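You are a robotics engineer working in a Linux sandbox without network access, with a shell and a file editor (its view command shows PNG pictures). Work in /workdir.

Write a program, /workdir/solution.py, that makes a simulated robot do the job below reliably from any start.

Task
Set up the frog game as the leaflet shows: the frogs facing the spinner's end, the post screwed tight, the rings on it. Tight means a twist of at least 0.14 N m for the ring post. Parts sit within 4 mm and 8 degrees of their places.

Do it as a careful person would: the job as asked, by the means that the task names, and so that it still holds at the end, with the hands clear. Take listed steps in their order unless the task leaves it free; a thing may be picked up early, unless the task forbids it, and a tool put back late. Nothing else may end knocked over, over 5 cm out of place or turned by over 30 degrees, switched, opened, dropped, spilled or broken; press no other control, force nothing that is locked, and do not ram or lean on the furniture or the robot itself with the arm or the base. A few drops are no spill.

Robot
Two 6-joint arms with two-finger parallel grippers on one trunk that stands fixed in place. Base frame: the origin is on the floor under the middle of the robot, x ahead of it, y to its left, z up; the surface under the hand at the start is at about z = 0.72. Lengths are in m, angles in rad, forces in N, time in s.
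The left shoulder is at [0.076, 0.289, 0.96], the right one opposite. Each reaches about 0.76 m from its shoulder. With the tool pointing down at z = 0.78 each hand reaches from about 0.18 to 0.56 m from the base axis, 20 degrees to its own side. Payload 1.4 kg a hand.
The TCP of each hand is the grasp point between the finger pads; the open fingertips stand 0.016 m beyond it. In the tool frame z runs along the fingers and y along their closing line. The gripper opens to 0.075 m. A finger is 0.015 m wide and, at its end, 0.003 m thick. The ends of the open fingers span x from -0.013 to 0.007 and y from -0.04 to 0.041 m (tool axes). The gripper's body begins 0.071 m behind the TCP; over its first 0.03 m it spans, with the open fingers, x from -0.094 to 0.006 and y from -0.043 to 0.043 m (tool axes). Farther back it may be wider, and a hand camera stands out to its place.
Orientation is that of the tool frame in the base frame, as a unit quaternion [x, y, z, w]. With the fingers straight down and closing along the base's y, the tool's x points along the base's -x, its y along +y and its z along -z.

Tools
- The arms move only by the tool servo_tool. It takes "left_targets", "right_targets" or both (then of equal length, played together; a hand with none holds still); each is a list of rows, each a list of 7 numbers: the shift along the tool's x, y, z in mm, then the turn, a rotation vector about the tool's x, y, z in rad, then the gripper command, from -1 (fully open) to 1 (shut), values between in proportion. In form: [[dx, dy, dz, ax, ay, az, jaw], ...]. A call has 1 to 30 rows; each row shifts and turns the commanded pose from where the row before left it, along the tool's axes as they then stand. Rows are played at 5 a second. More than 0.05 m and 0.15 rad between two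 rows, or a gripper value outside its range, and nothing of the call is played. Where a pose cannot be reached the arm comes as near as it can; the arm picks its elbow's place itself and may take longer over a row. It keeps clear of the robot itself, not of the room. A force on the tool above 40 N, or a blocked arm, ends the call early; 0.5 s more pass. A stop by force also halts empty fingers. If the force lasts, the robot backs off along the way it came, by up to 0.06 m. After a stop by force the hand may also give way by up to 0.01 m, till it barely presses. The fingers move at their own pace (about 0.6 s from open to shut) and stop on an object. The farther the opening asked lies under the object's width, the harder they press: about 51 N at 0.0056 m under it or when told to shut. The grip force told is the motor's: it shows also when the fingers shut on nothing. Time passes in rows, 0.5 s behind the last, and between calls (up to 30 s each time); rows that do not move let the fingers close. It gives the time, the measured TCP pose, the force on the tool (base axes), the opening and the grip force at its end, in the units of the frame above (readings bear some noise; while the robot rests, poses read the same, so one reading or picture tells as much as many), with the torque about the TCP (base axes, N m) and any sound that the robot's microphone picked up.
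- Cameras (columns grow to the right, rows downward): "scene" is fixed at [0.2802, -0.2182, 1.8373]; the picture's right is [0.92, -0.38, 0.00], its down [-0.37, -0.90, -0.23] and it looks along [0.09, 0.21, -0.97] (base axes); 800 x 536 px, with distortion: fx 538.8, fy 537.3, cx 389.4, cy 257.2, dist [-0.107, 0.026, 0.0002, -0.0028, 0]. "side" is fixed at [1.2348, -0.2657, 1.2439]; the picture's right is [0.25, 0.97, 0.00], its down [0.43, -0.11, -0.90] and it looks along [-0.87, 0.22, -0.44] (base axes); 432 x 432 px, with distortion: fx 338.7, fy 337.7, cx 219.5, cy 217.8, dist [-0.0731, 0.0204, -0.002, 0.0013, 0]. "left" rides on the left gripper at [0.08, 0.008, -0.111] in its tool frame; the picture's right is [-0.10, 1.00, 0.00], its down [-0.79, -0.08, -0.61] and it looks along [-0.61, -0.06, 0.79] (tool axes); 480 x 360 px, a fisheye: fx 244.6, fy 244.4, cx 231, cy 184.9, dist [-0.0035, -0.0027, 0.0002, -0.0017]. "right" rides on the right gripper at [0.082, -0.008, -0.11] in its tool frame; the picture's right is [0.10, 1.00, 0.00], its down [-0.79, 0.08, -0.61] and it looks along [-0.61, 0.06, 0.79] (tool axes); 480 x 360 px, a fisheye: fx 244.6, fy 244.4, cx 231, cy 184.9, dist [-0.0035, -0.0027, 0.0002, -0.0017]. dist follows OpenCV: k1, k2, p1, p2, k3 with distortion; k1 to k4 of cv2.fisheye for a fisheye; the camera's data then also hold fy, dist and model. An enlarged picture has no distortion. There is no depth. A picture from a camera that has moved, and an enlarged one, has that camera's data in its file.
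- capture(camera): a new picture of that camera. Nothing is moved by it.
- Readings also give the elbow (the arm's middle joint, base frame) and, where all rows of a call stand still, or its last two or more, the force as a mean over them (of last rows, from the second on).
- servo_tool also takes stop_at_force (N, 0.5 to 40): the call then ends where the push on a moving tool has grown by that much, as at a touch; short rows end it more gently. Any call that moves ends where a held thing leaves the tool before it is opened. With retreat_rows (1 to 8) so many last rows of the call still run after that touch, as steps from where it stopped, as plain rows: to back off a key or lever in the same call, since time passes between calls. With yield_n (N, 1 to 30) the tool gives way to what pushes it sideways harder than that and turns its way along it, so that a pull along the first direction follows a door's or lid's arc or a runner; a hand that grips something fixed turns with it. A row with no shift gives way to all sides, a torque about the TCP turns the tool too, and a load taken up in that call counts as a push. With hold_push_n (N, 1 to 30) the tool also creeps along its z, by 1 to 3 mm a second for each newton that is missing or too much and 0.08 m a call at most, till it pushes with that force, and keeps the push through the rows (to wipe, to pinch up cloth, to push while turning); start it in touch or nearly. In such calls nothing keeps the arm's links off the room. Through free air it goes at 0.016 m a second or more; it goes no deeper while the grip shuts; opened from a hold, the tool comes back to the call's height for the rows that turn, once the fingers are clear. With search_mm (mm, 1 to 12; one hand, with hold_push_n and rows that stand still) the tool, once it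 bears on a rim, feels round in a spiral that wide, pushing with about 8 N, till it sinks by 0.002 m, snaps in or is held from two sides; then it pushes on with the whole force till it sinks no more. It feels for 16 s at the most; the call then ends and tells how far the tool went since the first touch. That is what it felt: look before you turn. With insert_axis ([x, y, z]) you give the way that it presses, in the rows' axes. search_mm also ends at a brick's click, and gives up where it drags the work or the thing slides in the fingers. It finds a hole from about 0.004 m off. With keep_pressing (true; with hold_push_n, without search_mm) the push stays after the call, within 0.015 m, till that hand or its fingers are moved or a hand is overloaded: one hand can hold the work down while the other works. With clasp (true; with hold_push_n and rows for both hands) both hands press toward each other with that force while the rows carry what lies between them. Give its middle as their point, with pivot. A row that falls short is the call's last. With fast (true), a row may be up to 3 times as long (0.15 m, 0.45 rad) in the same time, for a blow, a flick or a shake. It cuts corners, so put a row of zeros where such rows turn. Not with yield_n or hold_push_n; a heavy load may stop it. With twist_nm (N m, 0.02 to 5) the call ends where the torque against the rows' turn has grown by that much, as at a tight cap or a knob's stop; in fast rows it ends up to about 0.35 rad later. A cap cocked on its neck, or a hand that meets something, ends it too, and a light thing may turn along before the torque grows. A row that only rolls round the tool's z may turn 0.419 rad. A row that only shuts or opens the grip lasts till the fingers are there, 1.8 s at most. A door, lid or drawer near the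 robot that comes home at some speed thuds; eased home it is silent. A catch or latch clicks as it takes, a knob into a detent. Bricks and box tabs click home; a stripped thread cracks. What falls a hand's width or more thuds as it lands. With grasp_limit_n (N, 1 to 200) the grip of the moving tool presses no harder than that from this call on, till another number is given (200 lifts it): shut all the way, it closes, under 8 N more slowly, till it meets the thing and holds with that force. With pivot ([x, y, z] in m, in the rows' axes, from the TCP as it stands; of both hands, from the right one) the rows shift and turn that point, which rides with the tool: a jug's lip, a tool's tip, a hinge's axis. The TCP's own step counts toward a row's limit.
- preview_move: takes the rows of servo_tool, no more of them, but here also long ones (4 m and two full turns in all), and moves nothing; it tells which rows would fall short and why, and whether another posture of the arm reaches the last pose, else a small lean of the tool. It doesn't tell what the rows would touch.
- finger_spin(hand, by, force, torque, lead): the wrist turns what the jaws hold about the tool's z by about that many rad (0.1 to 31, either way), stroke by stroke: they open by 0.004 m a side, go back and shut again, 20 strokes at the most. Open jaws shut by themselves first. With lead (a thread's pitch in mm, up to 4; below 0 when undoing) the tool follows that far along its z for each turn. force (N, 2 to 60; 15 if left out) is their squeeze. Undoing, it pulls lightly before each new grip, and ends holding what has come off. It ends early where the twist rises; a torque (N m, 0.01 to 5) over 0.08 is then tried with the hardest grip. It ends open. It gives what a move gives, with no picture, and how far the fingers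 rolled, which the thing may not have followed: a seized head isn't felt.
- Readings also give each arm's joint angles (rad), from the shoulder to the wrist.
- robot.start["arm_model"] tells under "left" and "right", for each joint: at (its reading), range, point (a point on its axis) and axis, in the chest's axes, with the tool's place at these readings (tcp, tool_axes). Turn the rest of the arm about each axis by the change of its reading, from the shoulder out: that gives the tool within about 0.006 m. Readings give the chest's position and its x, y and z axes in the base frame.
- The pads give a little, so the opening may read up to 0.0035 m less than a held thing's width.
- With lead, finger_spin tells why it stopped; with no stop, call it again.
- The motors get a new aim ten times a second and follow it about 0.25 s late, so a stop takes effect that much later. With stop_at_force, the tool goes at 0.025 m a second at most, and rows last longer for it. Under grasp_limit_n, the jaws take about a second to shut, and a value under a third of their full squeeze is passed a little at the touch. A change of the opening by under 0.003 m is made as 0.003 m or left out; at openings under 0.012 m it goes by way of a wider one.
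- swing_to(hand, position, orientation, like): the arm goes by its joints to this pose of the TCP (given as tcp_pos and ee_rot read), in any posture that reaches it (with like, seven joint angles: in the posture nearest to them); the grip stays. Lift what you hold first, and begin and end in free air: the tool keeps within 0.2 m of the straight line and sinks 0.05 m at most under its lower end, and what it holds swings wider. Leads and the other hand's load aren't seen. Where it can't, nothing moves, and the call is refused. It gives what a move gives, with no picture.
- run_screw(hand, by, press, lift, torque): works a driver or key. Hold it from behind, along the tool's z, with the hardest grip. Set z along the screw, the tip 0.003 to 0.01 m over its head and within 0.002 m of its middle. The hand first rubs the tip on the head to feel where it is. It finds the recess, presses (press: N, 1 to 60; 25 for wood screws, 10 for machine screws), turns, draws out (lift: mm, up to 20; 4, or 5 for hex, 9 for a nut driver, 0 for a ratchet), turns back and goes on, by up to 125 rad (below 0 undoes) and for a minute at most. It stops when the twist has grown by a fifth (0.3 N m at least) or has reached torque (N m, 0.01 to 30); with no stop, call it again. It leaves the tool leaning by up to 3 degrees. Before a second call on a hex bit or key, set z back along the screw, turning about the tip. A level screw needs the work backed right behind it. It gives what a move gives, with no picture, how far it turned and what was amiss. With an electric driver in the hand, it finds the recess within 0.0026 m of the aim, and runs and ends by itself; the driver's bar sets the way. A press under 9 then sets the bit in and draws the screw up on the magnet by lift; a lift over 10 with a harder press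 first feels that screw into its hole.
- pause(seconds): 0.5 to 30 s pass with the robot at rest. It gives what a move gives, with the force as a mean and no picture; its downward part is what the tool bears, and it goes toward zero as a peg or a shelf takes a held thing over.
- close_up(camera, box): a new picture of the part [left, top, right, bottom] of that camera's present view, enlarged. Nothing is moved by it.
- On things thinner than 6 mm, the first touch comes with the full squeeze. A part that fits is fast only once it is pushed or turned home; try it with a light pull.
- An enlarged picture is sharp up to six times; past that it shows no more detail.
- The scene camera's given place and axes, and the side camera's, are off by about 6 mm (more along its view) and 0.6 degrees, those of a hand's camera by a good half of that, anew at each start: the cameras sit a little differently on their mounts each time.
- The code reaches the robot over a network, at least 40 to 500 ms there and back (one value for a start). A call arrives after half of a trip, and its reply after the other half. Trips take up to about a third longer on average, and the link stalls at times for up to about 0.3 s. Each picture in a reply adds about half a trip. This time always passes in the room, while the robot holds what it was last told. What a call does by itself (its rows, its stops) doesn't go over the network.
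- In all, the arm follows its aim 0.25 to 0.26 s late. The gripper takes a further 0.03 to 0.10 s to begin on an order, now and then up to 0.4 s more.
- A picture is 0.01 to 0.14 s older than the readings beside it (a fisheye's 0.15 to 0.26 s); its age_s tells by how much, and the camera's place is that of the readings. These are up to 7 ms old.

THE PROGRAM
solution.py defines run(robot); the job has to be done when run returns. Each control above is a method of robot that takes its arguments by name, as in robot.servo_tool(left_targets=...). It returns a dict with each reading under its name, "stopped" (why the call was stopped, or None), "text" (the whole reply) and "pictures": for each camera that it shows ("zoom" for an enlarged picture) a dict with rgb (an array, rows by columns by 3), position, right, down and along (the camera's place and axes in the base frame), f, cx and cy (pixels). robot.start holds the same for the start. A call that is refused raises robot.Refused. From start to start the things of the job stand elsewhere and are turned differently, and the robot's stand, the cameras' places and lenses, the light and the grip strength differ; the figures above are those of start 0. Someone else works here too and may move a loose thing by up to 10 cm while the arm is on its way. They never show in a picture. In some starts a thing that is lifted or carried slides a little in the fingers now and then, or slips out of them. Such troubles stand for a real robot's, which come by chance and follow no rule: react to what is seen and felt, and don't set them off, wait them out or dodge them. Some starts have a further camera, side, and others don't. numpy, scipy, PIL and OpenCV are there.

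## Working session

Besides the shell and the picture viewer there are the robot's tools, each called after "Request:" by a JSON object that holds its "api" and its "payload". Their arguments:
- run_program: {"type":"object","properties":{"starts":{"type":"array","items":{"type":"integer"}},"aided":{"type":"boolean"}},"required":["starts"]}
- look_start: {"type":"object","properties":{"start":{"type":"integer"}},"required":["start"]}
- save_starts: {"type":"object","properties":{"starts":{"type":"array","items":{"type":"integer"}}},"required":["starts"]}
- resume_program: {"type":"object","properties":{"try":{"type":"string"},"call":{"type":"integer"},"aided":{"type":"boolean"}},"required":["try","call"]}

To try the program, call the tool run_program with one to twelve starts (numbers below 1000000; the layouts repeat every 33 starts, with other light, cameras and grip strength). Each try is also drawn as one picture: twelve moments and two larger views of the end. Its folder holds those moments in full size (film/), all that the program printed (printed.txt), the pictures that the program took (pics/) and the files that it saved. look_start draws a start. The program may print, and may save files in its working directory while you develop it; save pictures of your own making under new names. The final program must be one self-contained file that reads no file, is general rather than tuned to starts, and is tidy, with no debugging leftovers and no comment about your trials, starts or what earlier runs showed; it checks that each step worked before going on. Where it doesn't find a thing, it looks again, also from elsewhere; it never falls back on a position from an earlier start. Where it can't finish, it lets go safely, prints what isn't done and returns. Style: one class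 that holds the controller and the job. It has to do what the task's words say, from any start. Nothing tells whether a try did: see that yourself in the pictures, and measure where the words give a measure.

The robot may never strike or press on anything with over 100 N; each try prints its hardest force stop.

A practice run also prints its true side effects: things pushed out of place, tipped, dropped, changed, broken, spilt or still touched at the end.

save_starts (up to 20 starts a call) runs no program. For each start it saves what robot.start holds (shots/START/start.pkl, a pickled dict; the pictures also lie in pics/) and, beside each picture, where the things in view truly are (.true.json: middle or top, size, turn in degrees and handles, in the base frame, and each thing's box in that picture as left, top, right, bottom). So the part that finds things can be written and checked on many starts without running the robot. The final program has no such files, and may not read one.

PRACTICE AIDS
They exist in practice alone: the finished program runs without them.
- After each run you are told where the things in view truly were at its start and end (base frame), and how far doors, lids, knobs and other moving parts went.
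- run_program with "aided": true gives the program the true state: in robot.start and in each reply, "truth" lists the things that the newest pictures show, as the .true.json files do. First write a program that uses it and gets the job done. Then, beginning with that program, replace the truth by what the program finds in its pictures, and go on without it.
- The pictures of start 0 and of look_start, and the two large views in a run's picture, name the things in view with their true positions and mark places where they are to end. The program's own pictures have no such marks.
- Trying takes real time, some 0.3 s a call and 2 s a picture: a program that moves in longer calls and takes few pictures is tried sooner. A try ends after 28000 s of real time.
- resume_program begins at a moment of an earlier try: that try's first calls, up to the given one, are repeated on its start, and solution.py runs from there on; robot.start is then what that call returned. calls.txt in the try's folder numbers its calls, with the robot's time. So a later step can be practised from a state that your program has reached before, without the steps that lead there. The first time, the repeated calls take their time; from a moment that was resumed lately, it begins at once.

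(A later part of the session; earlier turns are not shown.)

```bash
cd /workdir && cat src/h_handle*
```

```text
    # ------------------------------------------------------------ planning

    def rate(self, arm, tools, openings, lift, maps):
        """What it costs to work at each tool pose, coming from lift above it; infinite where the arm cannot."""
        costs = np.full(len(tools), np.inf)
        good = np.flatnonzero(tools[:, 2, 2] < -0.1)
        room = np.minimum(self.joints(arm, tools[good])[1], self.joints(arm, shift(z=lift) @ tools[good])[1])
        good, room = good[room > 0.04], room[room > 0.04]
        for first in range(0, len(good), 500):
            some = good[first:first + 500]
            free = self.clearance(arm, tools[some], maps, openings[some]) > 0
            costs[some] = np.where(free[0], 2.0 * ~free[1] + 0.5 * ~free[2] + 0.2 / room[first:first + 500]
                                   + 2 * (1 + tools[some, 2, 2]), np.inf)
        return costs

    def rate_places(self, arm, kind, places, lift, maps, grips=slice(None), letting_go=False):
        """The cost of each grip (columns) at each place of a part (rows)."""
        openings = kind.widths[grips] + LET_GO if letting_go else kind.openings[grips]
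        tools = (np.asarray(places)[:, None] @ kind.grips[grips]).reshape(-1, 4, 4)
        return self.rate(arm, tools, np.tile(openings, len(places)), lift, maps).reshape(len(places), -1)

    def rate_step(self, step, maps):
        """The cost of a step for each arm, turn of the part and grip."""
        puts = np.full((2, len(step.kind.symmetry), len(step.kind.grips)), np.inf)
        goals = step.base.T @ step.place @ step.kind.symmetry
        for arm, put in zip(self.arms, puts):
            put[:, step.grips] = np.max([self.rate_places(arm, step.kind, goals @ S, step.lift, maps, step.grips, True)
                                         for S in step.sweep], axis=0)
        return puts

    def rate_picks(self, thing, maps):
        """The cost of taking a thing, for each arm and grip."""
        kind = thing.kind
        grips = np.flatnonzero(~kind.ups.any(1) | (kind.ups @ thing.T[2, :3] > 0.975))
        costs = np.full((2, len(kind.grips)), np.inf)
        for arm, cost in zip(self.arms, costs):
            cost[grips] = (self.rate_places(arm, kind, [thing.T], HOVER, maps, grips)[0] + 0.3 * arm.parked
                           + (kind.costs + thing.wear[arm.hand])[grips])
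        return costs

    def plan(self, thing, step, clear_of=()):
        """The cheapest way to begin taking a thing to its place: straight there, or first to get a new grip.

        A straight plan has a turn of the part. A new grip comes from a rest or, for a board, from the other hand;
        a board that cannot be handed over from where it lies is first laid where it can be taken in more ways.
        With clear_of, some reliefs, the plan is always to a rest where these are not in the way.
        """
        kind, maps, board = thing.kind, self.maps([thing]), thing.kind.face.any()
        picks, puts = self.rate_picks(thing, maps)[:, None], self.rate_step(step, maps)
        side, way, grip = np.unravel_index(np.argmin(picks + puts), puts.shape)
        best = Record(cost=np.inf if clear_of else (picks + puts).min(), thing=thing, arm=self.arms[side], grip=grip,
                      turn=kind.symmetry[way], rest=None)
        for side, _, grip in np.argwhere(picks < np.sort(picks, None)[24]) if board and best.cost > 30 else ():
            arm = self.arms[side]
            cost = picks[side, 0, grip] + self.plan_handover(arm, thing, inverse(kind.grips[grip]), puts[1 - side])[0]
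            if cost < best.cost:
                best = Record(cost=cost, thing=thing, arm=arm, grip=grip, turn=None, rest=None)
        if best.cost > (60 if board else 7) and kind.name != 'deck' and np.isfinite(picks).any():
            rests, down, up = self.rate_rests(thing, self.maps([thing], clear_of), picks.min((0, 1)))
            choice = 60 + 100 / (1 + np.sum(up < 3, (0, 2), where=kind.costs >= ROUGH))
            up = up + np.where(kind.costs < ROUGH, kind.costs, np.inf)
            onward = choice if board else (up + puts.min(1, keepdims=True)).min((0, 2))
            for _ in range(3 if len(rests) else 0):
                via = down + onward[:, None] + REGRIP
                costs = picks + via
                if costs.min() < best.cost:
                    side, way, grip = np.unravel_index(np.argmin(costs), costs.shape)
                    best = Record(cost=costs.min(), thing=thing, arm=self.arms[side], grip=grip, turn=None,
                                  rest=rests[way])
                onward = (up + via.min(1, keepdims=True)).min((0, 2))
        return best

    def rate_rests(self, thing, maps, picks):
        """Poses in which to set a thing down, and for each arm, pose and grip the costs of that and of taking it up.

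        A thing that has tipped over may also be laid as it lies, or be let go on an edge so that it rocks upright.
        Of the rough grips only the best picks count, and the thing stays in them as it lies.
        """
        kind, spots = thing.kind, self.free_spots(thing, maps)
        tipped = bool(kind.falls and thing.T[2, 2] < 0.9)
        steady = kind.rests + [shift(z=-TABLE) @ thing.T] * tipped
        edges = [lying(kind.model, lean) for lean in (25 * X, -34 * X, 28 * Y, -28 * Y)] * tipped
        rough = np.isfinite(picks) & (picks <= np.sort(picks)[:120].max())
        rests, table, bare = [], [], height_maps([])
        for rest in steady + edges:
            grips = np.flatnonzero((kind.costs < ROUGH) | rough & (rest is steady[-1 if tipped else 0]))
            tools = shift(x=0.5, z=TABLE) @ rest @ kind.grips[grips]
            places = np.array([pose(spot) @ S @ shift(*-apply(rest, kind.middle)[:2]) @ rest
                               for spot in spots for S in turns(Z, 12)]).reshape(-1, 4, 4)
            costs = np.full((2, len(places), len(picks)), np.inf, np.float32)
            for arm, cost in zip(self.arms, costs if spots else ()):
                above = grips[(self.clearance(arm, tools, bare, kind.openings[grips])[0] > 0) & (tools[:, 2, 2] < -0.1)]
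                cost[:, above] = self.rate_places(arm, kind, places, HOVER, maps, above)
            rests.append(places)
            table.append(costs)
        return (np.concatenate(rests), np.concatenate(table, 1),
                np.concatenate(table[:len(steady)] + table[:1] * len(edges), 1))

    def free_spots(self, thing, maps):
        """Roomy spots, well apart, on the part of the table where the kit was laid out: most on the thing's side."""
        taken = (maps[0] > TABLE + MM) | ~self.mat
        room = cv2.distanceTransform((~taken).astype(np.uint8), cv2.DIST_L2, 5) * CELL
        places = (np.indices(MAP_SIZE).transpose(1, 2, 0) + 0.5) * CELL + MAP_LOW
        worth = np.where(room > thing.kind.radius + 0.004, np.minimum(room, 0.07) + 0.1 - 0.1 * places[..., 0], 0)
        near = (places[..., 1] > self.tray.T[1, 3]) == (thing.T[1, 3] > self.tray.T[1, 3])
        spots = []
        for side in [near] * 9 + [~near] * 3:
            best = np.unravel_index(np.argmax(worth * side), worth.shape)
            if worth[best] > 0:
                worth[np.linalg.norm(places - places[best], axis=2) < 0.05] = 0
                spots.append((*places[best], TABLE))
        return spots

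    def mark_mat(self):
        """Notes the area among the things as they were found: that much is surely table."""
        corners = np.concatenate([apply(thing.T, thing.kind.model.corners)[:, :2] for thing in self.standing()])
        self.mat = np.zeros(MAP_SIZE, np.uint8)
        cv2.fillConvexPoly(self.mat, cv2.convexHull(((corners - MAP_LOW) / CELL).astype(np.int32)[:, ::-1].copy()), 1)
        self.mat = self.mat > 0

    # ------------------------------------------------------------ taking and setting down

    def reach_over(self, arm, T, lift):
        """A tool pose raised by lift, or by as much of it as the arm can."""
        tools = np.array([shift(z=z) @ T for z in np.linspace(lift, 0, 9)])
        return tools[np.argmax(self.joints(arm, tools)[1] > 0.03)]

    def grasp(self, arm, thing, index):
        """Looks at a thing from over one of its grips and shuts the hand on it; gives whether it is then held."""
        kind = thing.kind
        grip, width, opening = kind.grips[index], kind.widths[index], kind.openings[index]
        wear = self.wear_out(arm, thing, index)
        corners, skin, planned = apply(thing.T, kind.model.corners), apply(thing.T, kind.skin), thing.T @ grip
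        lift = np.clip(corners[:, 2].max() + 0.012 - apply(planned, PAD * MM)[2], 0.03, 0.065)
        hover = self.reach_over(arm, planned, lift)
        wide = max(opening, 60 * MM)
        wide = wide if self.clearance(arm, hover[None], self.maps(), wide)[1] > 0 else opening
        self.take_over(arm)
        blind = self.in_sight(skin, (hover @ arm.mount)[:3, 3], [thing]).mean() < 0.4
        face = thing.T[:3, :3] @ kind.face
        aside = (blind or face.any()) and self.go_and_see(skin, 0.21, [arm], [thing], face=face)
        if not aside:
            self.travel(arm, hover, wide)
        fit = self.locate(arm, self.shoot(arm, around(corners, 0.02)), thing, 0.014)
        if not fit.good:
            self.lose(thing)
        seen = fit.T
        self.update(thing, seen, grip[:3, 3])
        goal = seen @ grip
        moved = gap(planned, goal)
        if np.linalg.norm(moved[:3]) > 0.015 or np.linalg.norm(moved[3:]) > 0.15 or not np.isfinite(
                self.rate_places(arm, kind, [thing.T], 0.02, self.maps([thing]), [index])[0, 0]):
            thing.wear[arm.hand] = wear
            return False
        hover, rough = pose(Z * (hover - goal)[2, 3]) @ goal, kind.costs[index] >= ROUGH
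        if aside:
            self.travel(arm, hover, opening)
            if not (blind or rough):
                goal = self.see_edge_on(arm, thing, seen) @ grip
        else:
            self.glide(arm, hover, speed=0.5, opening=opening)
        self.glide(arm, shift(z=-1.5 * MM * rough) @ goal, speed=0.4, free=not rough)
        self.settle(arm, goal, (3 if rough else 1.3) * MM)
        self.note('at grip', index=index, closing=np.degrees(np.arctan2(grip[1, 1], grip[0, 1])), miss=gap(goal, self.tool(arm)) / ([MM] * 3 + [DEG] * 3))
        for squeeze in SOFT_PINCH if rough and face.any() else [FULL_SQUEEZE]:
            self.jaws(arm, 0.0, squeeze)
        self.note('shut', width=arm.width / MM, force=self.reply[arm.hand + '_grip_force'], miss=gap(goal, self.tool(arm)) / ([MM] * 3 + [DEG] * 3))
        if not (4 * MM if rough else width - 4 * MM) < arm.width < width + 2 * MM:
            self.jaws(arm, opening)
            self.glide(arm, hover, speed=0.5)
            return False
        thing.wear[arm.hand] = wear
        self.hold(arm, thing, index, goal)
        return True

    def hold(self, arm, thing, index, goal):
        """Notes that the hand, aimed at the tool pose goal, has shut on a grip of a thing."""
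        kind = thing.kind
        arm.grip = arm.taken = inverse(nudge(kind.grips[index], gap(goal, self.tool(arm)) * (1, 0, 1, 0, 1, 0)))
        arm.held, arm.index, arm.source, arm.origin = thing, index, thing.T, goal
        arm.idle_bias, arm.held_width, arm.aim, arm.unsure, arm.failures = arm.bias, kind.widths[index], arm.q, False, 0
        arm.least_width = max(arm.width - 3 * MM, EMPTY) if kind.costs[index] < ROUGH else EMPTY

    def intend(self, arm, way, rest=None):
        """Notes what is to come of the held thing: put in one way round, set down at a rest, or else handed over."""
        arm.ready, arm.rest = way is not None, rest
        if arm.ready:
            arm.grip = arm.taken = arm.grip @ inverse(way)

    def see_edge_on(self, arm, board, T):
        """The pose T of a board, corrected across its thickness by a look along it."""
        model, screens = board.kind.model, self.screens(arm, [board])
        view = self.shoot(arm, around(apply(T, model.corners), 0.02))
        fit = max((refine(view, model, U, U, spread((0.7, 3, 0.7), (0.7, 0.3, 1)), screens)
                   for U in (T @ shift(y=y * MM) for y in range(-6, 7, 3))), key=lambda fit: fit.support)
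        self.note('edge-on', view, model, fit, screens, off=gap(T, fit.T) / ([MM] * 3 + [DEG] * 3))
        return fit.T if fit.support > KNOWN and fit.count > 25 else T

    def wear_out(self, arm, thing, index):
        """Makes a grip, and those like it, dearer for the next plan; gives the wear as it was before."""
        grips, wear = thing.kind.grips, thing.wear[arm.hand]
        apart = np.linalg.norm((grips - grips[index])[:, :3] * (1, 1, 1, 20), axis=(1, 2))
        thing.wear[arm.hand] = wear + 2 * np.exp(-apart ** 2 / 0.2)
        return wear

    def lift(self, arm):
        arm.held.placed, arm.held.fallen, arm.held.rack, arm.held.relief = False, False, None, None
        self.glide(arm, self.reach_over(arm, self.tool(arm), 0.06), speed=0.25)

    def in_hand(self, arm, shifts, turns):
        """Information on the held thing's pose, from how far it may shift and turn about the pads (tool axes)."""
        slopes = np.eye(6)
        slopes[:3, 3:] = np.cross(np.eye(3), apply(inverse(arm.taken), PAD * MM)).T
        slopes = np.kron(np.eye(2), arm.taken[:3, :3]) @ slopes
        return slopes.T @ spread(shifts, turns) @ slopes

    def see_held(self, arm, view):
        """Corrects the pose of the held thing in the hand, by much only if it has clearly slid; gives the fit."""
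        kind, tool, screens = arm.held.kind, self.tool(arm), self.screens(arm, self.things)
        T = tool @ arm.taken
        fit, slid = [refine(view, kind.model, T, T, trust, screens, blurs) for trust, blurs in (
            (self.in_hand(arm, (1.2, 0.4, 1.5), (0.4, 0.5, 0.4)), (4, 2.5, 1.5, 0.8)),
            (self.in_hand(arm, (4, 0.4, 4), (0.5, 4, 0.5)), (12, 8, 5, 3, 2, 1.3, 0.8)))]
        unseen = unit(T[:3, 3] - view.camera[:3, 3]) @ (apply(slid.T, kind.middle) - apply(T, kind.middle))
        doubt = 0.035 + 0.6 * np.linalg.norm(gap(T, slid.T)[3:]) + 0.012 * abs(unseen) / MM
        if slid.support > max(fit.support + doubt, 0.45) and not kind.face.any():
            fit, arm.taken = slid, inverse(tool) @ slid.T
        self.note('held ' + kind.name, view, kind.model, fit, screens, off=gap(T, fit.T) / ([MM] * 3 + [DEG] * 3), slid=fit is slid)
        if fit.support > 0.45:
            arm.grip = inverse(tool) @ fit.T
        arm.held.T = tool @ arm.grip
        return fit.support

    def watch(self, arm, step, goal):
        """Has the other arm see from the side how a part sits in this hand, over its place; gives whether it did."""
        kind, tool, seen = arm.held.kind, self.tool(arm), None
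        other = self.other(arm)
        with contextlib.suppress(RuntimeError):
            if self.go_and_see(apply(tool @ arm.grip, kind.skin), 0.28, [other], face=tool[:3, 1], beside=arm):
                view = self.shoot(other, around(apply(goal, kind.model.corners), max(0.05, 0.1 - kind.radius)))
< truncated lines 241-392 >
...art
        while gone < length - MM and np.linalg.norm(pull) < 22:
            goal = dragged(start, point, unit(way) * min(gone + 5 * MM, length + 2 * MM))
            goal = turned(goal, [wrap(heading(T) - heading(goal)) / DEG], point)[0]
            self.press(arm, (goal, wrench(pull @ goal[:3, :3], point), 2))
            T = self.tool(arm) @ arm.grip
            pull = pull + 160 * (apply(goal, point) - apply(T, point)) * (1, 1, 0)
            gone = (apply(T, point) - apply(start, point)) @ unit(way)
            self.note('drag', pull=pull, gone=gone / MM, off=gap(start, T) / ([MM] * 3 + [DEG] * 3))
        self.press(arm, (resting(self.tray.kind, T), np.zeros(6), 4))
        self.let_go(arm, resting(self.tray.kind, self.tool(arm) @ arm.grip))

    # ------------------------------------------------------------ putting parts in

    def aim_at(self, arm, step, over):
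        """Looks at the held part and at its place, and brings it to over(place); gives the place as it was seen."""
        kind = arm.held.kind
        goal = step.base.T @ step.place
        for again in range(3):
            held = apply(self.tool(arm) @ arm.grip, kind.model.corners)
            view = self.shoot(arm, np.r_[held, around(apply(goal, kind.model.corners), max(0.03, 0.1 - kind.radius))])
            taken, support = arm.taken, self.see_held(arm, view)
            seen = self.see_base(arm, view, step.base)
            if seen is None:
                self.lose(step.base)
            self.update(step.base, seen, step.place[:3, 3])
            goal = seen @ step.place
            doubt = (support < 0.56 or step.tries > (1 if kind.name in (*BOARDS, 'spinner') else 2)
                     or (kind.name in ('leg', 'spinner') and arm.taken is not taken))
            watched = doubt and not again and kind.name in (*ENTRIES, 'spinner') and self.watch(arm, step, goal)
            if support < 0.4 and not (watched or again) and kind.name in SMALL_PARTS and step.tries < 3:
                arm.unsure = True
                raise RuntimeError(f'the {kind.name} is not seen in the hand as it was taken')
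            tool = over(goal) @ inverse(arm.grip)
            way = np.linalg.norm((tool - self.tool(arm))[:2, 3])
            self.glide(arm, tool, speed=0.4)
            if way < 5 * MM:
                break
        self.settle(arm, tool, 1.5 * MM)
        return goal

    def jiggle(self, arm, T, down, stir):
        """Bears lightly on the held part at T and stirs it ever harder, so that it finds its seat."""
        sizes, angles = np.r_[np.linspace(0.3, 1, 26), 0.5, 0], np.arange(28) * np.pi / 4
        self.press(arm, *[(T, wrench(np.r_[size * np.multiply(stir, (np.cos(angle), np.sin(angle))), -down]), 1)
                          for size, angle in zip(sizes, angles)])

    def insert(self, arm, step):
        """Puts the held part into its socket: it lands on one corner, slides till that is caught, and comes upright."""
        kind = arm.held.kind
        depth, half, lean, skew = ENTRIES[kind.name]
        depth, half = depth * MM, np.array(half) * MM
        inset = np.array((3.5, 2.5) if kind.face.any() else (4.2, 4.2)) * MM

        def entering(place, sides, height, short=0.0, shares=(1, 1, 1)):
            corner, angles = np.r_[sides * half, 0], np.r_[sides * lean, sides.prod() * skew] * shares * DEG
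            tilt = spin(Z * angles[2]) @ spin(Y * angles[0]) @ spin(-X * angles[1])
            return place @ pose(corner + np.r_[-short * sides * inset, height]) @ tilt @ pose(-corner)

        goal = step.base.T @ step.place
        ways = np.array(list(itertools.product((1, -1), repeat=2)))
        tools = np.array([entering(goal, sides, depth, 1) @ inverse(arm.grip) for sides in ways])
        costs = self.rate(arm, tools, np.full(4, arm.width), 0.01, self.maps())
        for k, sides in enumerate(ways):
            give = self.give(arm, tools[k], apply(goal, np.r_[sides * half, 0])) @ goal[:3, :2] @ (sides * (1, 0.5))
            costs[k] += 3 * unit(give)[2]
        sides = ways[np.argsort(costs)[(step.tries - 1) % max(1, np.isfinite(costs).sum())]]
        self.travel(arm, entering(goal, sides, depth + 0.015, 1) @ inverse(arm.grip))
        goal = self.aim_at(arm, step, lambda place: entering(place, sides, depth + 0.003, 1))
        low, high, edge = np.r_[sides * half, 0], np.r_[sides * half * (-1, 1), 0], np.r_[sides * half * (0, 1), 0]
        along, across, rim = sides[0] * X, sides[1] * Y, depth - 4.5 * MM

        def miss(corners):
            return apply(inverse(goal) @ self.tool(arm) @ arm.grip, corners) - corners

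        def within(height):
            return miss([low, high])[:, 2].max() < height and np.abs(miss([low, high])[:, 1]).max() < 7 * MM

        def tell(tag):
            T = inverse(goal) @ self.tool(arm) @ arm.grip
            self.note(f'{tag:8}', low=(apply(T, low) - low) / MM * np.r_[sides, 1], high=(apply(T, high) - high) / MM * np.r_[sides, 1],
                      rot=turn_of(T) / DEG, sides=sides)
        tell('over')
        self.press(arm, (entering(goal, sides, rim, 1), np.zeros(6), 4))
        tell('landed')
        inward = 3 * along + 0.8 * across if kind.face.any() else 2.5 * (along + across)
        self.press(arm, (entering(goal, sides, rim, -0.3), wrench(0.3 * inward - 1.6 * Z, low), 4),
                   (entering(goal, sides, rim, -0.5), wrench(inward - 1.8 * Z, low), 4))
        tell('corner')
        beyond = 0.5
        for _ in range(2 if kind.name == 'leg' else 0):
            if miss(low)[2] > rim:
                beyond = beyond + np.clip(0.6 - sides * miss(low)[:2] / inset, 0, 0.7)
                self.press(arm, (entering(goal, sides, rim, -beyond), wrench(inward - 1.5 * Z, low), 4))
                tell('further')
        levelling = wrench(0.8 * inward, low) + wrench(-2.8 * Z, edge)
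        self.press(arm, (entering(goal, sides, rim, -0.5, (0, 1, 1)), levelling, 5))
        tell('level')
        self.press(arm, (entering(goal, sides, rim, 0, (0, 1, 0)), wrench(0.5 * along + 2 * across - 2.5 * Z, edge), 5))
        tell('edge')
        self.press(arm, (entering(goal, sides, rim, 0, 0), wrench(0.3 * along + across - 2.5 * Z, edge), 6))
        tell('upright')
        if within(max(depth - 3.5 * MM, 3.5 * MM)):
            self.press(arm, (goal, wrench(-2.5 * Z), int(depth / 0.006) + 1))
            tell('home')
            if not within(min(0.4 * depth, 4 * MM)):
                self.jiggle(arm, goal, 2.5, (1.3, 1.3))
                tell('jiggled')
            if within(max(0.42 * depth, 3.2 * MM)):
                return True
        self.relax(arm)
        self.glide(arm, shift(z=depth + 0.01) @ goal @ inverse(arm.grip), speed=0.3)
        return False

    def lower(self, arm, step):
        """Lowers the held part straight onto its pegs, stud or forks, and stirs it till it sinks."""
        kind = arm.held.kind
        mouth, force, stir = LOWERINGS[kind.name]
        mouth, stir = mouth * MM, np.array(stir) * min(0.85 + 0.15 * step.tries, 1.6)
        goal = step.base.T @ step.place
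        self.travel(arm, shift(z=mouth + 0.012) @ goal @ inverse(arm.grip))
        goal = self.aim_at(arm, step, lambda place: shift(z=mouth + 0.004) @ place)

        def height():
            return apply(inverse(goal) @ self.tool(arm) @ arm.grip, kind.middle)[2] - kind.middle[2]

        def tell(tag):
            self.note(f'{tag:8}', off=gap(goal, self.tool(arm) @ arm.grip) / ([MM] * 3 + [DEG] * 3))
        tell('over')
        self.press(arm, (goal @ shift(z=mouth - 0.005), np.zeros(6), 4),
                   (goal @ shift(z=mouth / 3), wrench(-force / 2 * Z), 3))
        tell('landed')
        if height() > 0.55 * mouth:
            self.jiggle(arm, goal @ shift(z=0.7 * mouth), force, stir)
            tell('jiggled')
        self.press(arm, (goal, wrench(-1.5 * force * Z), 3))
        tell('home')
        home = height() < 0.5 * mouth
        if not home:
            self.relax(arm)
            self.glide(arm, shift(z=mouth + 0.01) @ goal @ inverse(arm.grip), speed=0.3)
        return home

    # ------------------------------------------------------------ screwing

    def run_down(self, arm, twists):
        """Turns the held post clockwise by its shaft till it sits and the fingers slip; notes each stroke's twist."""
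        seat = upright(self.tool(arm) @ arm.grip)
        angles, opening, rest = np.arange(-22, 23) * 0.1, arm.held_width + LET_GO, np.zeros(6)
        tools = np.array([seat @ spin(-Z * angle) @ inverse(arm.grip) for angle in angles])
        costs = self.rate(arm, tools, np.full(len(tools), opening), 0.005, self.maps())
        stops = np.r_[angles[0], angles[(costs > max(2, costs[22] + 1)) | np.isinf(costs)], angles[-1]]
        last = max(stops[stops > 0].min() - 0.1, 0.5)
        first = max(stops[stops < 0].max() + 0.1, last - 2.4)
        angle, total, slips, least = 0.0, 0.0, 0, 0 if twists else 15
        while True:
            self.press(arm, (seat @ spin(-Z * angle), wrench(-2 * Z), 2),
                       (seat @ spin(-Z * last), rest, int((last - angle) / 0.14) + 1))
            twists.append(arm.twist)
            total, angle = total + last - angle, first
            slips += total > least and arm.twist > np.median(twists[:8]) + SNUG
            self.note('stroke', total=total, M=arm.twist, first=first, last=last)
            if slips > 1 or total > least + 9:
                return
            self.jaws(arm, opening)
            self.press(arm, *[(seat @ spin(-Z * first), rest, rows) for rows in (int((last - first) / 0.14) + 1, 1)])
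            self.learn(arm)
            self.jaws(arm, 0.0)

    def grasp_post(self, post, grips, sweep):
        """Takes the post on its stud by one of these grips, with room to turn by sweep; gives the arm."""
        for _ in range(4):
            places, maps = [post.T @ spin(-Z * angle) for angle in np.linspace(0, sweep, 3)], self.maps([post])
            costs = np.array([self.rate_places(arm, post.kind, places, HOVER, maps, grips).max(0) + arm.parked
                              + (2 * post.kind.costs + post.wear[arm.hand])[grips] for arm in self.arms])
            side, index = np.unravel_index(np.argmin(costs), costs.shape)
            if np.isfinite(costs.min()) and self.grasp(self.arms[side], post, grips[index]):
                return self.arms[side]
        raise RuntimeError('the post could not be taken on its stud')

    def find_turn(self, arm, post):
        """Sees how the foot of the post is turned."""
        view = self.shoot(arm, around(apply(post.T, post.kind.model.corners), 0.01))
        fit = hunt(view, post.kind.model, turned(post.T, range(0, 60, 10)), 0.008, spread(2, (0.5, 0.5, 10)),
                   self.screens(arm, [post]), 10)
        self.note('turn', view, post.kind.model, fit, yaw=np.degrees(heading(fit.T)) % 60)
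        post.T = pose(post.T[:3, 3], upright(fit.T)[:3, :3])

    def tighten(self, arm, twist):
        """Turns the post, held by its foot, in small steps till this twist is felt; gives whether it was."""
        seat = self.tool(arm) @ arm.grip
        for angle in np.arange(1, 11) * 0.02:
            self.press(arm, (seat @ spin(-Z * angle), np.zeros(6), 1))
            self.note('tighten', angle=angle, M=arm.twist, w=arm.width / MM)
            if arm.twist > twist:
                return True
        return False

    def screw_on(self, step):
        """Screws the post, which stands on its stud, down and then tight; gives whether it got tight."""
        post = step.part
        arm = self.holder() or self.grasp_post(post, step.grips, STROKE)
        post.placed = True
        self.run_down(arm, step.twists)
        self.let_go(arm, step.base.T @ step.place)
        for _ in range(3):
            self.find_turn(arm, post)
            arm = self.grasp_post(post, np.flatnonzero(post.kind.widths == POST_FOOT * MM), 0.2)
            tight = self.tighten(arm, np.median(step.twists[:8]) + TIGHT)
            self.let_go(arm, post.T)
            if tight:
                return True
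        return False

    def lower_ring(self, arm, step):
        """Takes the held ring, which is on the post, as far down as there is room for the hand."""
        goal = step.base.T @ step.place
        heights = np.arange(0, (step.seat - step.place)[2, 3], -2 * MM)
        tools = np.array([shift(z=z) @ goal @ inverse(arm.grip) for z in heights])
        costs = self.rate(arm, tools, np.full(len(tools), arm.held_width + LET_GO), 0.0, self.maps())
        lowest = max(np.argmax(np.r_[costs, np.inf] > costs[0] + 1.5) - 1, 0)
        self.note('ring', down=heights[lowest] / MM, left=(heights[lowest] - heights[-1]) / MM)
        self.press(arm, (shift(z=heights[lowest]) @ goal, np.zeros(6), 2 + lowest // 3))

    def inspect(self, arm, thing, step):
        """Looks whether a part that was let go sits at its place; else notes where it is, or that it is lost."""
        kind, spins, eyes = thing.kind, thing.kind.name == 'spinner', []
        corners, skin = apply(thing.T, kind.model.corners), apply(thing.T, kind.skin)
        for again in range(3):
            if again or spins or kind.face.any():
                self.go_and_see(skin, 0.21, [arm], [thing], eyes, thing.T[:3, :3] @ kind.face)
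            view = self.shoot(arm, np.r_[corners, around(thing.T[:3, 3], 0.06)])
            eyes.append(view.camera[:3, 3])
            seen, screens = self.see_base(arm, view, step.base), self.screens(arm, [thing])
            seat = (step.base.T if seen is None else seen) @ step.seat
            seats = [seat @ S for S in turns(X, 24)[:6 if spins else 1]]
            home = max((refine(view, kind.model, T, T, in_frame(spread((1.5, 1.5, 0.8), (0.5, 0.5, 1)), T), screens)
                        for T in seats), key=lambda fit: fit.support)
            guesses = [shift(z=share * step.depth) @ home.T for share in (0.5, 1)]
            guesses += [pose(seat[:3, :3] @ (0, y, -0.011)) @ home.T for y in (-0.013, 0.013) if spins]
            other = max((hunt(view, kind.model, [T], 0.01, spread(3, 4), screens, level=False) for T in guesses),
                        key=lambda fit: fit.support)
            fit = other if other.support > home.support + 0.04 else home
            off = np.abs(apply(fit.T, kind.feet) - apply(seat, kind.feet)).max(0)
            astray = off[2] > 0.55 * step.depth or off[:2].max() > 6 * MM
            self.note('inspect', view, kind.model, home, screens, off=gap(seat, home.T) / ([MM] * 3 + [DEG] * 3))
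            self.note('  other', view, kind.model, other, screens, off=gap(seat, other.T) / ([MM] * 3 + [DEG] * 3), z=off / MM, astray=astray)
            if fit.support > KNOWN + 0.1 * (not again) and not astray:
                return True
            if fit.support > KNOWN and again and not self.overlaps(kind, fit.T, [thing]):
                thing.T = fit.T
                return False
        thing.lost = True
        return False
```

```bash
cd /workdir && cat src/e_kinds*
```

```text
# ---------------------------------------------------------------- kinds of parts: symmetry, rests and grips

ROUGH = 5.0       # the cost of a rough grip, which is above that of all others
POST_FOOT = 25.6  # the mean width of the post's six-sided foot in mm


def turns(axis, count):
    return [spin(axis * 2 * np.pi * k / count) for k in range(count)]


def grips(place, closing, width, tilts, down=-Z, floor=None, cost=0.0, spare=16, depth=PAD[2], roll=0):
    """Tool poses that pinch a part at place (mm), tilted about the closing line by degrees toward the camera.

    With floor, the lowest corner of the fingertips is put at that height. spare is the extra opening.
    """
    found = []
    for y, tilt in itertools.product((closing, -closing), tilts):
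        axes = np.array([np.cross(y, down), y, down]).T @ turn(-Y * tilt * DEG) @ turn(Z * roll * DEG)
        tcp = np.asarray(place, float) - axes[:, 2] * depth
        if floor is not None:
            tcp[2] = floor - (TIP_CORNERS @ axes[2]).min()
        found.append((pose(tcp * MM, axes), width * MM, min((width + spare) * MM, OPEN), cost, np.zeros(3)))
    return found


def rough_grips(model, rest, floors, only):
    """Pinches from any side at a resting part, which then settles between the pads: good for fetching it only.

    They take what stands over one of the floors, the lower and the more squarely the better. At the highest of
    several floors the hand may also roll, to lie flatter and reach farther. With only, they suit no other rest.
    """
    ball = unit(np.array(list(itertools.product((-1, -0.4, 0.4, 1), repeat=3))))
    points = np.concatenate([model.corners, model.rows[:, :3]] + [m + ball @ axes.T for m, axes, _ in model.eggs])
    points, found = apply(rest, points) / MM, []
    for k, floor in enumerate(floor for floor in floors if floor < points[:, 2].max() - 9):
        for S, roll in itertools.product(turns(Z, 24)[:12], (0, -30, 30) if k == 2 else (0,)):
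            across, along, height = (points @ S[:3, :3]).T
            band = np.flatnonzero((height > floor) & (height < floor + 14))
            ends = [along[band[sign * across[band] > (sign * across[band]).max() - 2]] for sign in (1, -1)]
            near, far = max(end.min() for end in ends), min(end.max() for end in ends)
            middle = np.array([(across[band].min() + across[band].max()) / 2, (near + far) / 2, 0])
            width = 2 * np.abs(across[height > floor - 2 - abs(roll) / 3] - middle[0]).max()
            cost = ROUGH + k + abs(roll) / 30 + 4 * max(near - far, 0) / width
            tilts = range(54, 71, 4) if roll else (-22, -14, -6, 2, 10, 18, 26, *range(32, 61, 4))
            found += [(inverse(rest) @ T, *more, rest[2, :3] * only) for T, *more, _ in
                      grips(S[:3, :3] @ middle, S[:3, 0], width, tilts, floor=floor, cost=cost,
                            spare=12 + abs(roll) / 4, roll=roll) if width < 64]
    return found


def edge_grips(name, xs):
    """Pinches across the long edges of a board that has fallen flat: good for handing it to the other hand only."""
    model, found = shape(board_pieces(name)), []
    top = np.array(sorted(point for point in BOARDS[name][0] if point[1] > 0)).T
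    for side, x, tilt in itertools.product((1, -1), xs, range(-16, 25, 8)):
        rest, (width, wider) = lying(model, side * 90 * X), np.interp((x, x + 1), *top)
        closing, cost = unit(Y + X * side * (wider - width) / 2), ROUGH + (tilt / 10) ** 2 + (x / 25) ** 2
        found += [(inverse(rest) @ T, *more) for T, *more in
                  grips((x, -side * width / 2, 0), closing, width + 0.6, [tilt], floor=0.3, cost=cost, spare=14)]
    return found


def outside(model, points):
    """How far points lie outside a model's solids, at the least."""
    return np.maximum.reduceat(points @ model.planes[:, :3].T + model.planes[:, 3], model.starts, axis=1).min(1)


def lying(model, vector):
    """The pose of a model that is turned by a vector in degrees and then laid on the level z = 0."""
    R = turn(vector * DEG)
    lows = [middle @ R[2] - np.linalg.norm(R[2] @ axes) for middle, axes, _ in model.eggs]
    return pose(-Z * min([*lows, *model.corners @ R[2]]), R)


def make_kind(name, model, stuff, holds=(), symmetry=(np.eye(4),), rests=None, falls=(), floors=()):
    """A kind of part. It may be set down in its rests; once it has fallen, it may also lie turned by one of falls.

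    Grips in which the hand would run into the part itself are left out.
    """
    hands = [hand_points(hand) for hand in HANDS]
    rests = rests or [shift(z=-model.low[2])]
    holds = [hold for hold in holds if not any(
        np.any(outside(model, apply(hold[0], hand.points + hand.opening * hold[1]))
               < np.where(hand.opening.any(1), -0.8 * MM, 4 * MM)) for hand in hands)]
    falls = [lying(model, fall) for fall in falls]
    holds += [grip for rest in rests[:1] + falls for grip in rough_grips(model, rest, floors, bool(falls))]
    columns = [np.array(column) for column in zip(*holds)] or [()] * 5
    middle = (model.low + model.high) / 2
    skin = np.r_[model.corners, model.rows[:, :3]]
    skin = skin[np.unique(np.round(skin / (np.ptp(skin, axis=0).max() / 14)), axis=0, return_index=True)[1]]
    sole = model.corners[model.corners[:, 2] < model.low[2] + MM]
    feet = {'spinner': model.corners * X, 'ring': sole * Z}.get(name, sole)
    return Record(name=name, model=model, stuff=stuff, symmetry=np.array(symmetry), rests=rests, middle=middle,
                  falls=falls, skin=skin, feet=feet, face=Y * (name in BOARDS),
                  radius=np.linalg.norm((model.corners - middle)[:, :2], axis=1).max(),
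                  **dict(zip(('grips', 'widths', 'openings', 'costs', 'ups'), columns)))


def alike(kind, A, B):
    """Whether a part is turned the same way at two poses, but for its symmetry."""
    return np.einsum('kij,ij->k', (A @ kind.symmetry)[:, :3, :3], B[:3, :3]).max() > 2.99


def resting(kind, T, floor=TABLE, view=None):
    """The pose near T in which a part rests on a level floor; with a view, on the same line of sight."""
    rests = kind.rests + kind.falls
    ups = np.array([rest[2, :3] for rest in rests])
    downs = (T @ kind.symmetry)[:, 2, :3]
    k, r = np.unravel_index(np.argmax(downs @ ups.T), (len(downs), len(ups)))
    level = spin(Z * heading(T @ kind.symmetry[k] @ inverse(rests[r]))) @ rests[r]
    middle = apply(level, kind.middle)
    place = np.r_[apply(T, kind.middle)[:2], floor + middle[2]]
    return pose((on_level(view, apply(T, kind.middle), place[2]) if view else place) - middle) @ level


def dragged(T, point, way):
    """Where the tray at T goes when one of its points is dragged some way over the table."""
    for _ in range(2):
        place = apply(T, point)
        lever = (place - T[:3, 3]) * (1, 1, 0)
        T = pose(place + way / 2) @ spin(np.cross(lever, way / 2) / (lever @ lever + 0.13 ** 2)) @ pose(-place) @ T
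    return T


def make_kinds():
    tilts, steep = range(-30, 81, 8), [s * tilt for s in (1, -1) for tilt in (*range(40, 71, 6), *range(80, 151, 14))]
    tops = {'divider': [(x, 34) for x in range(-75, 76, 25)],
            'side board': [(-52, 30), (-30, 38), (-5, 47), (20, 57), (45, 63)],
            'back board': [(s * x, z) for s in (1, -1) for x, z in ((10, 102), (40, 97), (62, 88), (73, 72))]}
    narrows = {'divider': range(-48, 49, 16), 'side board': (-40, -28, -16, -6, 4), 'back board': ()}
    kinds = [make_kind(name, shape(board_pieces(name)), BOARDS[name][1],
                       [g for x, z in places for g in grips((x, 0, z), Y, 6, tilts, cost=(x / 90) ** 2)]
                       + edge_grips(name, narrows[name]), turns(Z, 1 if name == 'side board' else 2),
                       falls=(90 * X, -90 * X)) for name, places in tops.items()]
    for name, width, depth in (('large frog', 44, 50), ('small frog', 30, 34)):
        kinds.append(make_kind(name, frog_shape(width, depth), 'brass',
                               grips((0, width / 5, 0), X, width, tilts, floor=6.8, depth=6)
                               + grips((0, 0, 0), Y, depth, tilts, floor=6, cost=1.5)
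                               + grips((0, width / 6, 12), X, width, steep, cost=3)
                               + grips((0, -width / 5, 6), X, width, steep, cost=3.5, depth=11)
                               + grips((0, 0, 6), Y, depth, steep, cost=3, depth=11),
                               falls=(100 * Y, -100 * Y, 90 * X, -106 * X, -122 * X),
                               floors=(6.8, 12 + width / 5, 12 + width / 2)))
    kinds += [
        make_kind('leg', shape(leg_pieces()), 'wood',
                  [g for axis in (X, Y) for g in grips((0, 0, 56), axis, 18, tilts)]
                  + [g for axis in (X, Y) for z in (15, 40, 65)
                     for g in grips((0, 0, z), axis, 18, steep, cost=3, spare=12)],
                  turns(Z, 4), [np.eye(4), at(0, 0, 9) @ spin(Y * 90 * DEG)]),
        make_kind('spinner', spinner_shape(), 'steel', grips((0, 0, 0), X, 54, range(0, 360, 10), spare=14),
                  [a @ b for a in turns(X, 4) for b in turns(Z, 2)], floors=[3]),
        make_kind('ring', ring_shape(), 'brass',
                  [g for S in turns(Z, 24)[:12]
                   for g in grips((0, 0, 0), S[:3, 0], 29, (*range(-24, 33, 8), 38, 43, 47, 50), floor=0.8)],
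                  turns(Z, 24)),
        make_kind('post', post_shape(), 'steel',
                  [g for S in turns(Z, 24)[:12]
                   for z, cost, spare, depth in ((26, 0, 16, 12.5), (48, 0, 16, 12.5), (26, ROUGH, 9, 14.3))
                   for g in grips((0, 0, z), S[:3, 0], 12, range(-140, 141, 10), cost=cost, spare=spare, depth=depth)]
                  + [g for S in turns(Z, 24) for g in grips((0, 0, 31.5), Z, 63, [0], S[:3, 0], cost=2.5, depth=12.5)]
                  + [g for S, cost in zip(turns(Z, 12), (3, 4.9) * 3)
                     for g in grips((0, 0, 0), S[:3, 0], POST_FOOT, (*range(-34, 3, 6), 33, 39, 45, 51),
                                    floor=5, cost=cost, spare=8)],
                  turns(Z, 6), [at(0, 0, 13.6) @ spin(Y * 97.5 * DEG), np.eye(4)], floors=[2.5]),
        make_kind('deck', deck_shape(), 'green', grips((0, -48, 11), X, 45, tilts)),
        make_kind('tray', tray_shape(), 'wood',
                  [g for x in (-116, 116) for y in (-48, 0, 48) for g in grips((x, y, 26), X, 8, tilts)]
                  + [g for x in (-66, 0, 66) for g in grips((x, -96, 26), Y, 8, tilts)], rests=[shift(z=2 * MM)]),
        make_kind('stand', stand_shape(), 'pale'),
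        make_kind('rack', shape(rack_pieces()), 'pale'),
        make_kind('full rack', shape(rack_pieces() + [p for row in RACKED for p in board_pieces(*row, 6)]), 'pale'),
        make_kind('leg rack', shape(leg_rack_pieces()), 'pale', symmetry=turns(Z, 2)),
        make_kind('full leg rack', shape(leg_rack_pieces() + [p for x in LEG_SLOTS for p in leg_pieces(x, 5)]), 'pale')]
    return {kind.name: kind for kind in kinds}


# ---------------------------------------------------------------- the leaflet, and how each part goes in

DECK = at(0, 0, 91)
SMALL_PARTS = ('post', 'large frog', 'small frog', 'spinner', 'ring')

# The leaflet's steps: the part, what it goes on, and its place there.
STEPS = ([('divider', 'tray', at(x, 0, 8, 90)) for x in (-32, 32)]
         + [('leg', 'tray', at(x, y, 8)) for x, y in CORNERS]
         + [('post', 'tray', at(*STUD)), ('deck', 'tray', DECK), ('large frog', 'deck', at(0, 36, 0))]
         + [('small frog', 'deck', at(x, 40, 0)) for x in (-60, 60)]
         + [('spinner', 'deck', at(0, -48, 18.4)), ('back board', 'deck', at(0, 85, 0))]
         + [('side board', 'deck', at(x, 0, 0, 90)) for x in (-103, 103)]
         + [('ring', 'tray', at(*STUD + Z * (13.4 + 9 * k))) for k in range(4)])

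STROKE = 1.0               # the least turn in rad that a grip on the post's shaft has to allow
SNUG, TIGHT = 0.055, 0.38  # N m over the twist that is felt while the post runs free
REGRIP, EASY = 2.5, 3.8    # the cost of setting a part down for a new grip, and that of a step that needs no help
HOVER = 35 * MM            # how far a hand rises over a grip
LET_GO = 10 * MM           # how much the jaws open to let go
STANDOFF = shift(z=-0.17)  # where a hand stands before or after a handover

# How a part enters its socket: the depth and half of its foot in mm, its lean along x and y and its skew in degrees.
ENTRIES = {'divider': (28, (91, 3), (1.6, 20), 0.7), 'back board': (20, (85, 3), (1.8, 20), 0.7),
           'side board': (12, (65, 3), (2.2, 20), 0.9), 'leg': (28, (9, 9), (9, 8), 0),
           'large frog': (6, (22, 25), (4, 3), 0), 'small frog': (6, (15, 17), (6, 4), 0)}

# How a part is lowered: the height in mm at which it meets its mate, the push in N, and the stir along x and y.
LOWERINGS = {'post': (11, 1.3, (1.3, 1.3)), 'deck': (15, 1.6, (1.6, 1.6)), 'spinner': (19, 0.7, (0.9, 0.4)),
             'ring': (16, 0.7, (0.7, 0.7))}


# ---------------------------------------------------------------- heights over the table

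CELL = 2 * MM
MAP_LOW, MAP_SIZE = np.array([0.0, -0.8]), np.array([500, 800])
BERTHS = (2 * MM, 5 * MM, 11 * MM)


def relief(model, T):
    """The top of a model at T: the first map cell under it and the heights from there on."""
    corners = apply(T, model.corners)
    first = np.clip(((corners[:, :2].min(0) - MAP_LOW) / CELL).astype(int) - 1, 0, MAP_SIZE - 1)
    last = np.clip(((corners[:, :2].max(0) - MAP_LOW) / CELL).astype(int) + 2, first + 1, MAP_SIZE)
    grid = np.stack(np.meshgrid(*map(np.arange, first, last), indexing='ij'), -1)
    back = inverse(T)
    feet = apply(back, np.c_[(grid.reshape(-1, 2) + 0.5) * CELL + MAP_LOW, np.zeros(grid.size // 2)])
    up = back[:3, 2]
    rate = model.planes[:, :3] @ up + 1e-9
    cut = -(feet @ model.planes[:, :3].T + model.planes[:, 3] - 0.3 * MM) / rate
    enter = np.maximum.reduceat(np.where(rate < 0, cut, 0), model.starts, axis=1)
    leave = np.minimum.reduceat(np.where(rate > 0, cut, 2), model.starts, axis=1)
    top = np.where(enter < leave, leave, 0).max(1)
    for middle, axes, _ in model.eggs:
        p, d = np.linalg.solve(axes, (feet - middle).T).T, np.linalg.solve(axes, up)
        root = (p @ d) ** 2 - (d @ d) * (np.sum(p * p, 1) - 1)
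        top = np.maximum(top, np.where(root > 0, (np.sqrt(np.abs(root)) - p @ d) / (d @ d), 0))
    return first, top.reshape(grid.shape[:2]).astype(np.float32)


def height_maps(reliefs, floor=TABLE):
    """Heights of all things, widened by each of the BERTHS."""
    heights = np.full(MAP_SIZE, floor, np.float32)
    for (i, j), top in reliefs:
        part = heights[i:i + top.shape[0], j:j + top.shape[1]]
        np.maximum(part, top, out=part)
    sizes = [2 * int(round(berth / CELL + 0.01)) + 1 for berth in BERTHS]
    return [cv2.dilate(heights, cv2.getStructuringElement(cv2.MORPH_ELLIPSE, (n, n))) for n in sizes]


def headroom(maps, points):
    """How far points lie over each of the height maps."""
    cells = np.clip(((points[..., :2] - MAP_LOW) / CELL).astype(int), 0, MAP_SIZE - 1)
    index = cells[..., 0] * MAP_SIZE[1] + cells[..., 1]
    return np.array([points[..., 2] - heights.ravel()[index] for heights in maps])
```

```bash
cd /workdir && sed -n 238,395p src/h_handle.py
```

```text
        with contextlib.suppress(RuntimeError):
            if self.go_and_see(apply(tool @ arm.grip, kind.skin), 0.28, [other], face=tool[:3, 1], beside=arm):
                view = self.shoot(other, around(apply(goal, kind.model.corners), max(0.05, 0.1 - kind.radius)))
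                seen, screens = self.see_base(other, view, step.base), self.screens(other, [arm.held])
        self.park(other)
        if seen is None:
            self.note('watch none')
            return False
        tool = seen @ step.place @ inverse(goal) @ tool
        trust, reach = self.in_hand(arm, (12, 0.5, 12), (0.5, 8, 0.5)), 0.012 / pixel_size(view, tool[:3, 3])
        guesses = [tool @ at(*PAD) @ spin(Y * angle * DEG) @ at(*-PAD) @ arm.grip for angle in range(-16, 17, 4)]
        fit = max((refine(view, kind.model, slide(view, kind.model, T, reach, 3, screens)[1], T, trust, screens)
                   for T in guesses), key=lambda fit: fit.support * (fit.share > 0.35))
        self.note('watch', view, kind.model, fit, screens, off=gap(tool @ arm.grip, fit.T) / ([MM] * 3 + [DEG] * 3))
        if fit.support < 0.62 or fit.share < 0.35:
            return False
        arm.grip = arm.taken = inverse(tool) @ fit.T
        return True

    def let_go(self, arm, T):
        """Opens the hand round a thing that now rests at T, and rises clear of it."""
        thing, arm.held, arm.bias = arm.held, None, arm.idle_bias
        thing.T = T
        self.relax(arm, min(arm.held_width + LET_GO, OPEN))
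        lift = apply(T, thing.kind.model.corners)[:, 2].max() + 0.015 - apply(self.tool(arm), PAD * MM)[2]
        arm.aim = arm.q
        self.glide(arm, self.reach_over(arm, self.tool(arm), np.clip(lift, 0.03, 0.07)), speed=0.4)

    def set_down(self, arm, T):
        """Stands the held thing on the table at T."""
        kind = arm.held.kind
        self.travel(arm, shift(z=0.02) @ T @ inverse(arm.grip))
        self.see_held(arm, self.shoot(arm, around(apply(self.tool(arm) @ arm.grip, kind.model.corners), 0.015)))
        self.glide(arm, shift(z=0.006) @ T @ inverse(arm.grip), speed=0.3)
        self.press(arm, (T, np.zeros(6), 2), (T, wrench(-1.5 * T[2, :3], kind.middle), 2))
        self.let_go(arm, resting(kind, self.tool(arm) @ arm.grip))

    def put_back(self, arm):
        """Lowers the held thing, however it hangs, at the spot that it came from, and lets it go."""
        thing, T = arm.held, arm.origin @ arm.grip
        arm.least_width, arm.grip = EMPTY, inverse(arm.origin) @ shift(z=-0.03) @ T
        self.travel(arm, self.reach_over(arm, arm.origin, 0.05))
        for height in np.linspace(0.04, 0, 6):
            self.glide(arm, self.reach_over(arm, arm.origin, height), speed=0.3, free=False)
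            if (self.tool(arm) - self.tool(arm, arm.aim))[2, 3] > 4 * MM:
                break
        self.let_go(arm, T)
        thing.T, thing.lost = arm.source, True

    def plan_handover(self, arm, thing, grip, puts):
        """The cost and tool pose at which an arm that has a board by grip holds it out, and the other arm's grip.

        puts are that arm's costs of the step. Each hand comes or goes along its fingers, from well to its own side.
        """
        kind, other, side, maps = thing.kind, self.other(arm), SIDE[arm.hand], self.maps([thing])
        costs = np.where(kind.costs < ROUGH, kind.costs + thing.wear[other.hand] + np.minimum(puts.min(0), 12), np.inf)
        mine, its = [one.body.points + one.body.opening * width for one, width in ((arm, 0.05), (other, 0.03))]
        board = apply(grip, kind.skin)
        tools = np.array([pose((x, y, 1.02), turn(-Y * tilt * DEG) @ turn(-X * side * lean * DEG) @ turn(Z * roll * DEG)
                               @ DOWN) for x, y, tilt, lean, roll in itertools.product(
            (0.36, 0.45), (-0.04, 0.04), range(0, 61, 15), range(15, 76, 15), range(-100, 101, 20))])
        tools = tools[self.clearance(arm, tools, maps, OPEN, board)[2] > 0.015]

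        def rate(one, tools):
            return sum(self.rate(one, T, np.full(len(T), OPEN), 0.0, maps) for T in (tools, tools @ STANDOFF)) / 2

        def apart(near, far):
            return (side * tools[:, 1, :3] @ near.T).min(1) - (side * tools[:, 1, :3] @ far.T).max(1)

        offers, options = rate(arm, tools), [(np.inf, 0, 0)]
        for index in np.flatnonzero(np.isfinite(costs)):
            T = grip @ kind.grips[index]
            space = np.linalg.norm(mine[:, None] - apply(T, its), axis=2).min()
            if space > 0.02:
                before = apart(np.r_[board, mine], apply(T @ STANDOFF, its))
                after = apart(apply(STANDOFF, mine), np.r_[board, apply(T, its)])
                good = np.flatnonzero(np.isfinite(offers) & (np.minimum(before, after) > 0.015))
                options += zip(offers[good] + rate(other, tools[good] @ T) + costs[index] + 0.3 / space,
                               good, itertools.repeat(index))
        cost, k, index = min(options)
        return cost, tools[k], index

    def hand_over(self, arm, step):
        """Has the other hand take the held board by its faces."""
        thing, kind, other = arm.held, arm.held.kind, self.other(arm)
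        puts = self.rate_step(step, self.maps())[HANDS.index(other.hand)]
        cost, tool, index = self.plan_handover(arm, thing, arm.grip, puts)
        self.note('plan handover', cost=cost, index=index, put=puts[:, index].min(), tool=tool[:3, 2:].T.ravel(), take=(tool @ arm.grip @ kind.grips[index])[:3, 2:].T.ravel())
        if np.isinf(cost):
            raise RuntimeError(f'no way was found to hand the {kind.name} over')
        self.take_over(arm)
        self.travel(arm, tool)
        self.see_held(arm, self.shoot(arm, around(apply(self.tool(arm) @ arm.grip, kind.model.corners), 0.015)))
        self.wear_out(other, thing, index)
        grip = kind.grips[index]
        self.travel(other, thing.T @ grip @ STANDOFF, 40 * MM)
        self.glide(other, thing.T @ grip @ shift(z=-0.035), speed=0.5)
        goal = self.see_edge_on(other, thing, thing.T) @ grip
        self.glide(other, goal @ shift(z=-0.025), goal, speed=0.3)
        self.settle(other, goal, 1.5 * MM)
        self.jaws(other, 0.0)
        self.note('passed', width=other.width / MM, miss=gap(goal, self.tool(other)) / ([MM] * 3 + [DEG] * 3))
        if EMPTY < other.width < kind.widths[index] + 2 * MM:
            arm.held, arm.bias, step.tries = None, arm.idle_bias, max(step.tries, 1)
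            self.hold(other, thing, index, goal)
            self.intend(other, kind.symmetry[np.argmin(puts[:, index])] if np.isfinite(puts[:, index]).any() else None)
            other.origin, other = thing.first @ grip, arm
        self.relax(other, min(other.width + 0.02, OPEN))
        self.glide(other, self.tool(other) @ STANDOFF, speed=0.4)
        self.park(other)

    # ------------------------------------------------------------ bringing the tray within reach

    def strain(self, T, picks):
        """How hard the boards are to put in with the tray at T, given the cost of each grip at the rack."""
        total = 0.0
        for name, base, place in (step for step in STEPS if step[0] in BOARDS):
            kind, least = self.kinds[name], np.inf
            goals = shift(z=0.025) @ T @ (DECK if base == 'deck' else np.eye(4)) @ place @ kind.symmetry
            for arm, costs in zip(self.arms, picks[name]):
                tools = goals[:, None] @ kind.grips[np.isfinite(costs)]
                room = self.joints(arm, tools)[1]
                least = np.min(costs[np.isfinite(costs)] + 2 * (1 + tools[..., 2, 2]) + 0.2 / np.maximum(room, 0.1)
                               + 20 * np.maximum(0.1 - room, 0), initial=least)
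            total += np.clip(least - EASY, 0, 30)
        return total

    def plan_drag(self):
        """The pull at one of its walls that helps the most and leaves the tray near its place; None if none helps."""
        tray, kind, maps = self.tray, self.tray.kind, self.maps([self.tray])
        picks = {name: np.min([self.rate_picks(board, self.maps([board])) for board in self.loose(name)], axis=0)
                 for name in BOARDS}
        best, grabs = Record(cost=self.strain(tray.T, picks) - 0.6, way=None), self.rate_picks(tray, maps)
        pads, rim = np.round(kind.grips[:, :3] @ np.r_[PAD * MM, 1], 4), kind.model.rows[:, :3] * (1, 1, 0)
        for point in np.unique(pads, axis=0) if best.cost > 0 else ():
            costs = np.where((pads == point).all(1), grabs, np.inf)
            side, grip = np.unravel_index(np.argmin(costs), costs.shape)
            for S in turns(Z, 24) if costs.min() < 5 else ():
                places = [tray.T]
                for length in np.arange(1, 8) * 0.01:
                    places.append(dragged(places[-1], point, 0.01 * S[:3, 0]))
                    moved = gap(self.home, places[-1])
                    if (np.linalg.norm(moved[:2]) > 0.038 or abs(moved[5]) > 20 * DEG
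                            or headroom(maps, apply(places[-1], rim))[1].min() < -MM):
                        break
                    cost = self.strain(places[-1], picks) + 0.1 * costs.min() + 8 * length
                    if cost < best.cost and np.isfinite(
                            self.rate_places(self.arms[side], kind, places, HOVER, maps, [grip])).all():
                        best = Record(cost=cost, arm=self.arms[side], grip=grip, point=point, way=length * S[:3, 0])
        return None if best.way is None else best

    def drag(self, arm, point, way):
        """Slides the held tray by a point of it, pulling just as hard as that takes."""
        start, length = resting(self.tray.kind, self.tool(arm) @ arm.grip), np.linalg.norm(way)
        pull, gone, T = 4 * unit(way), 0.0, start
        while gone < length - MM and np.linalg.norm(pull) < 22:
            goal = dragged(start, point, unit(way) * min(gone + 5 * MM, length + 2 * MM))
            goal = turned(goal, [wrap(heading(T) - heading(goal)) / DEG], point)[0]
```

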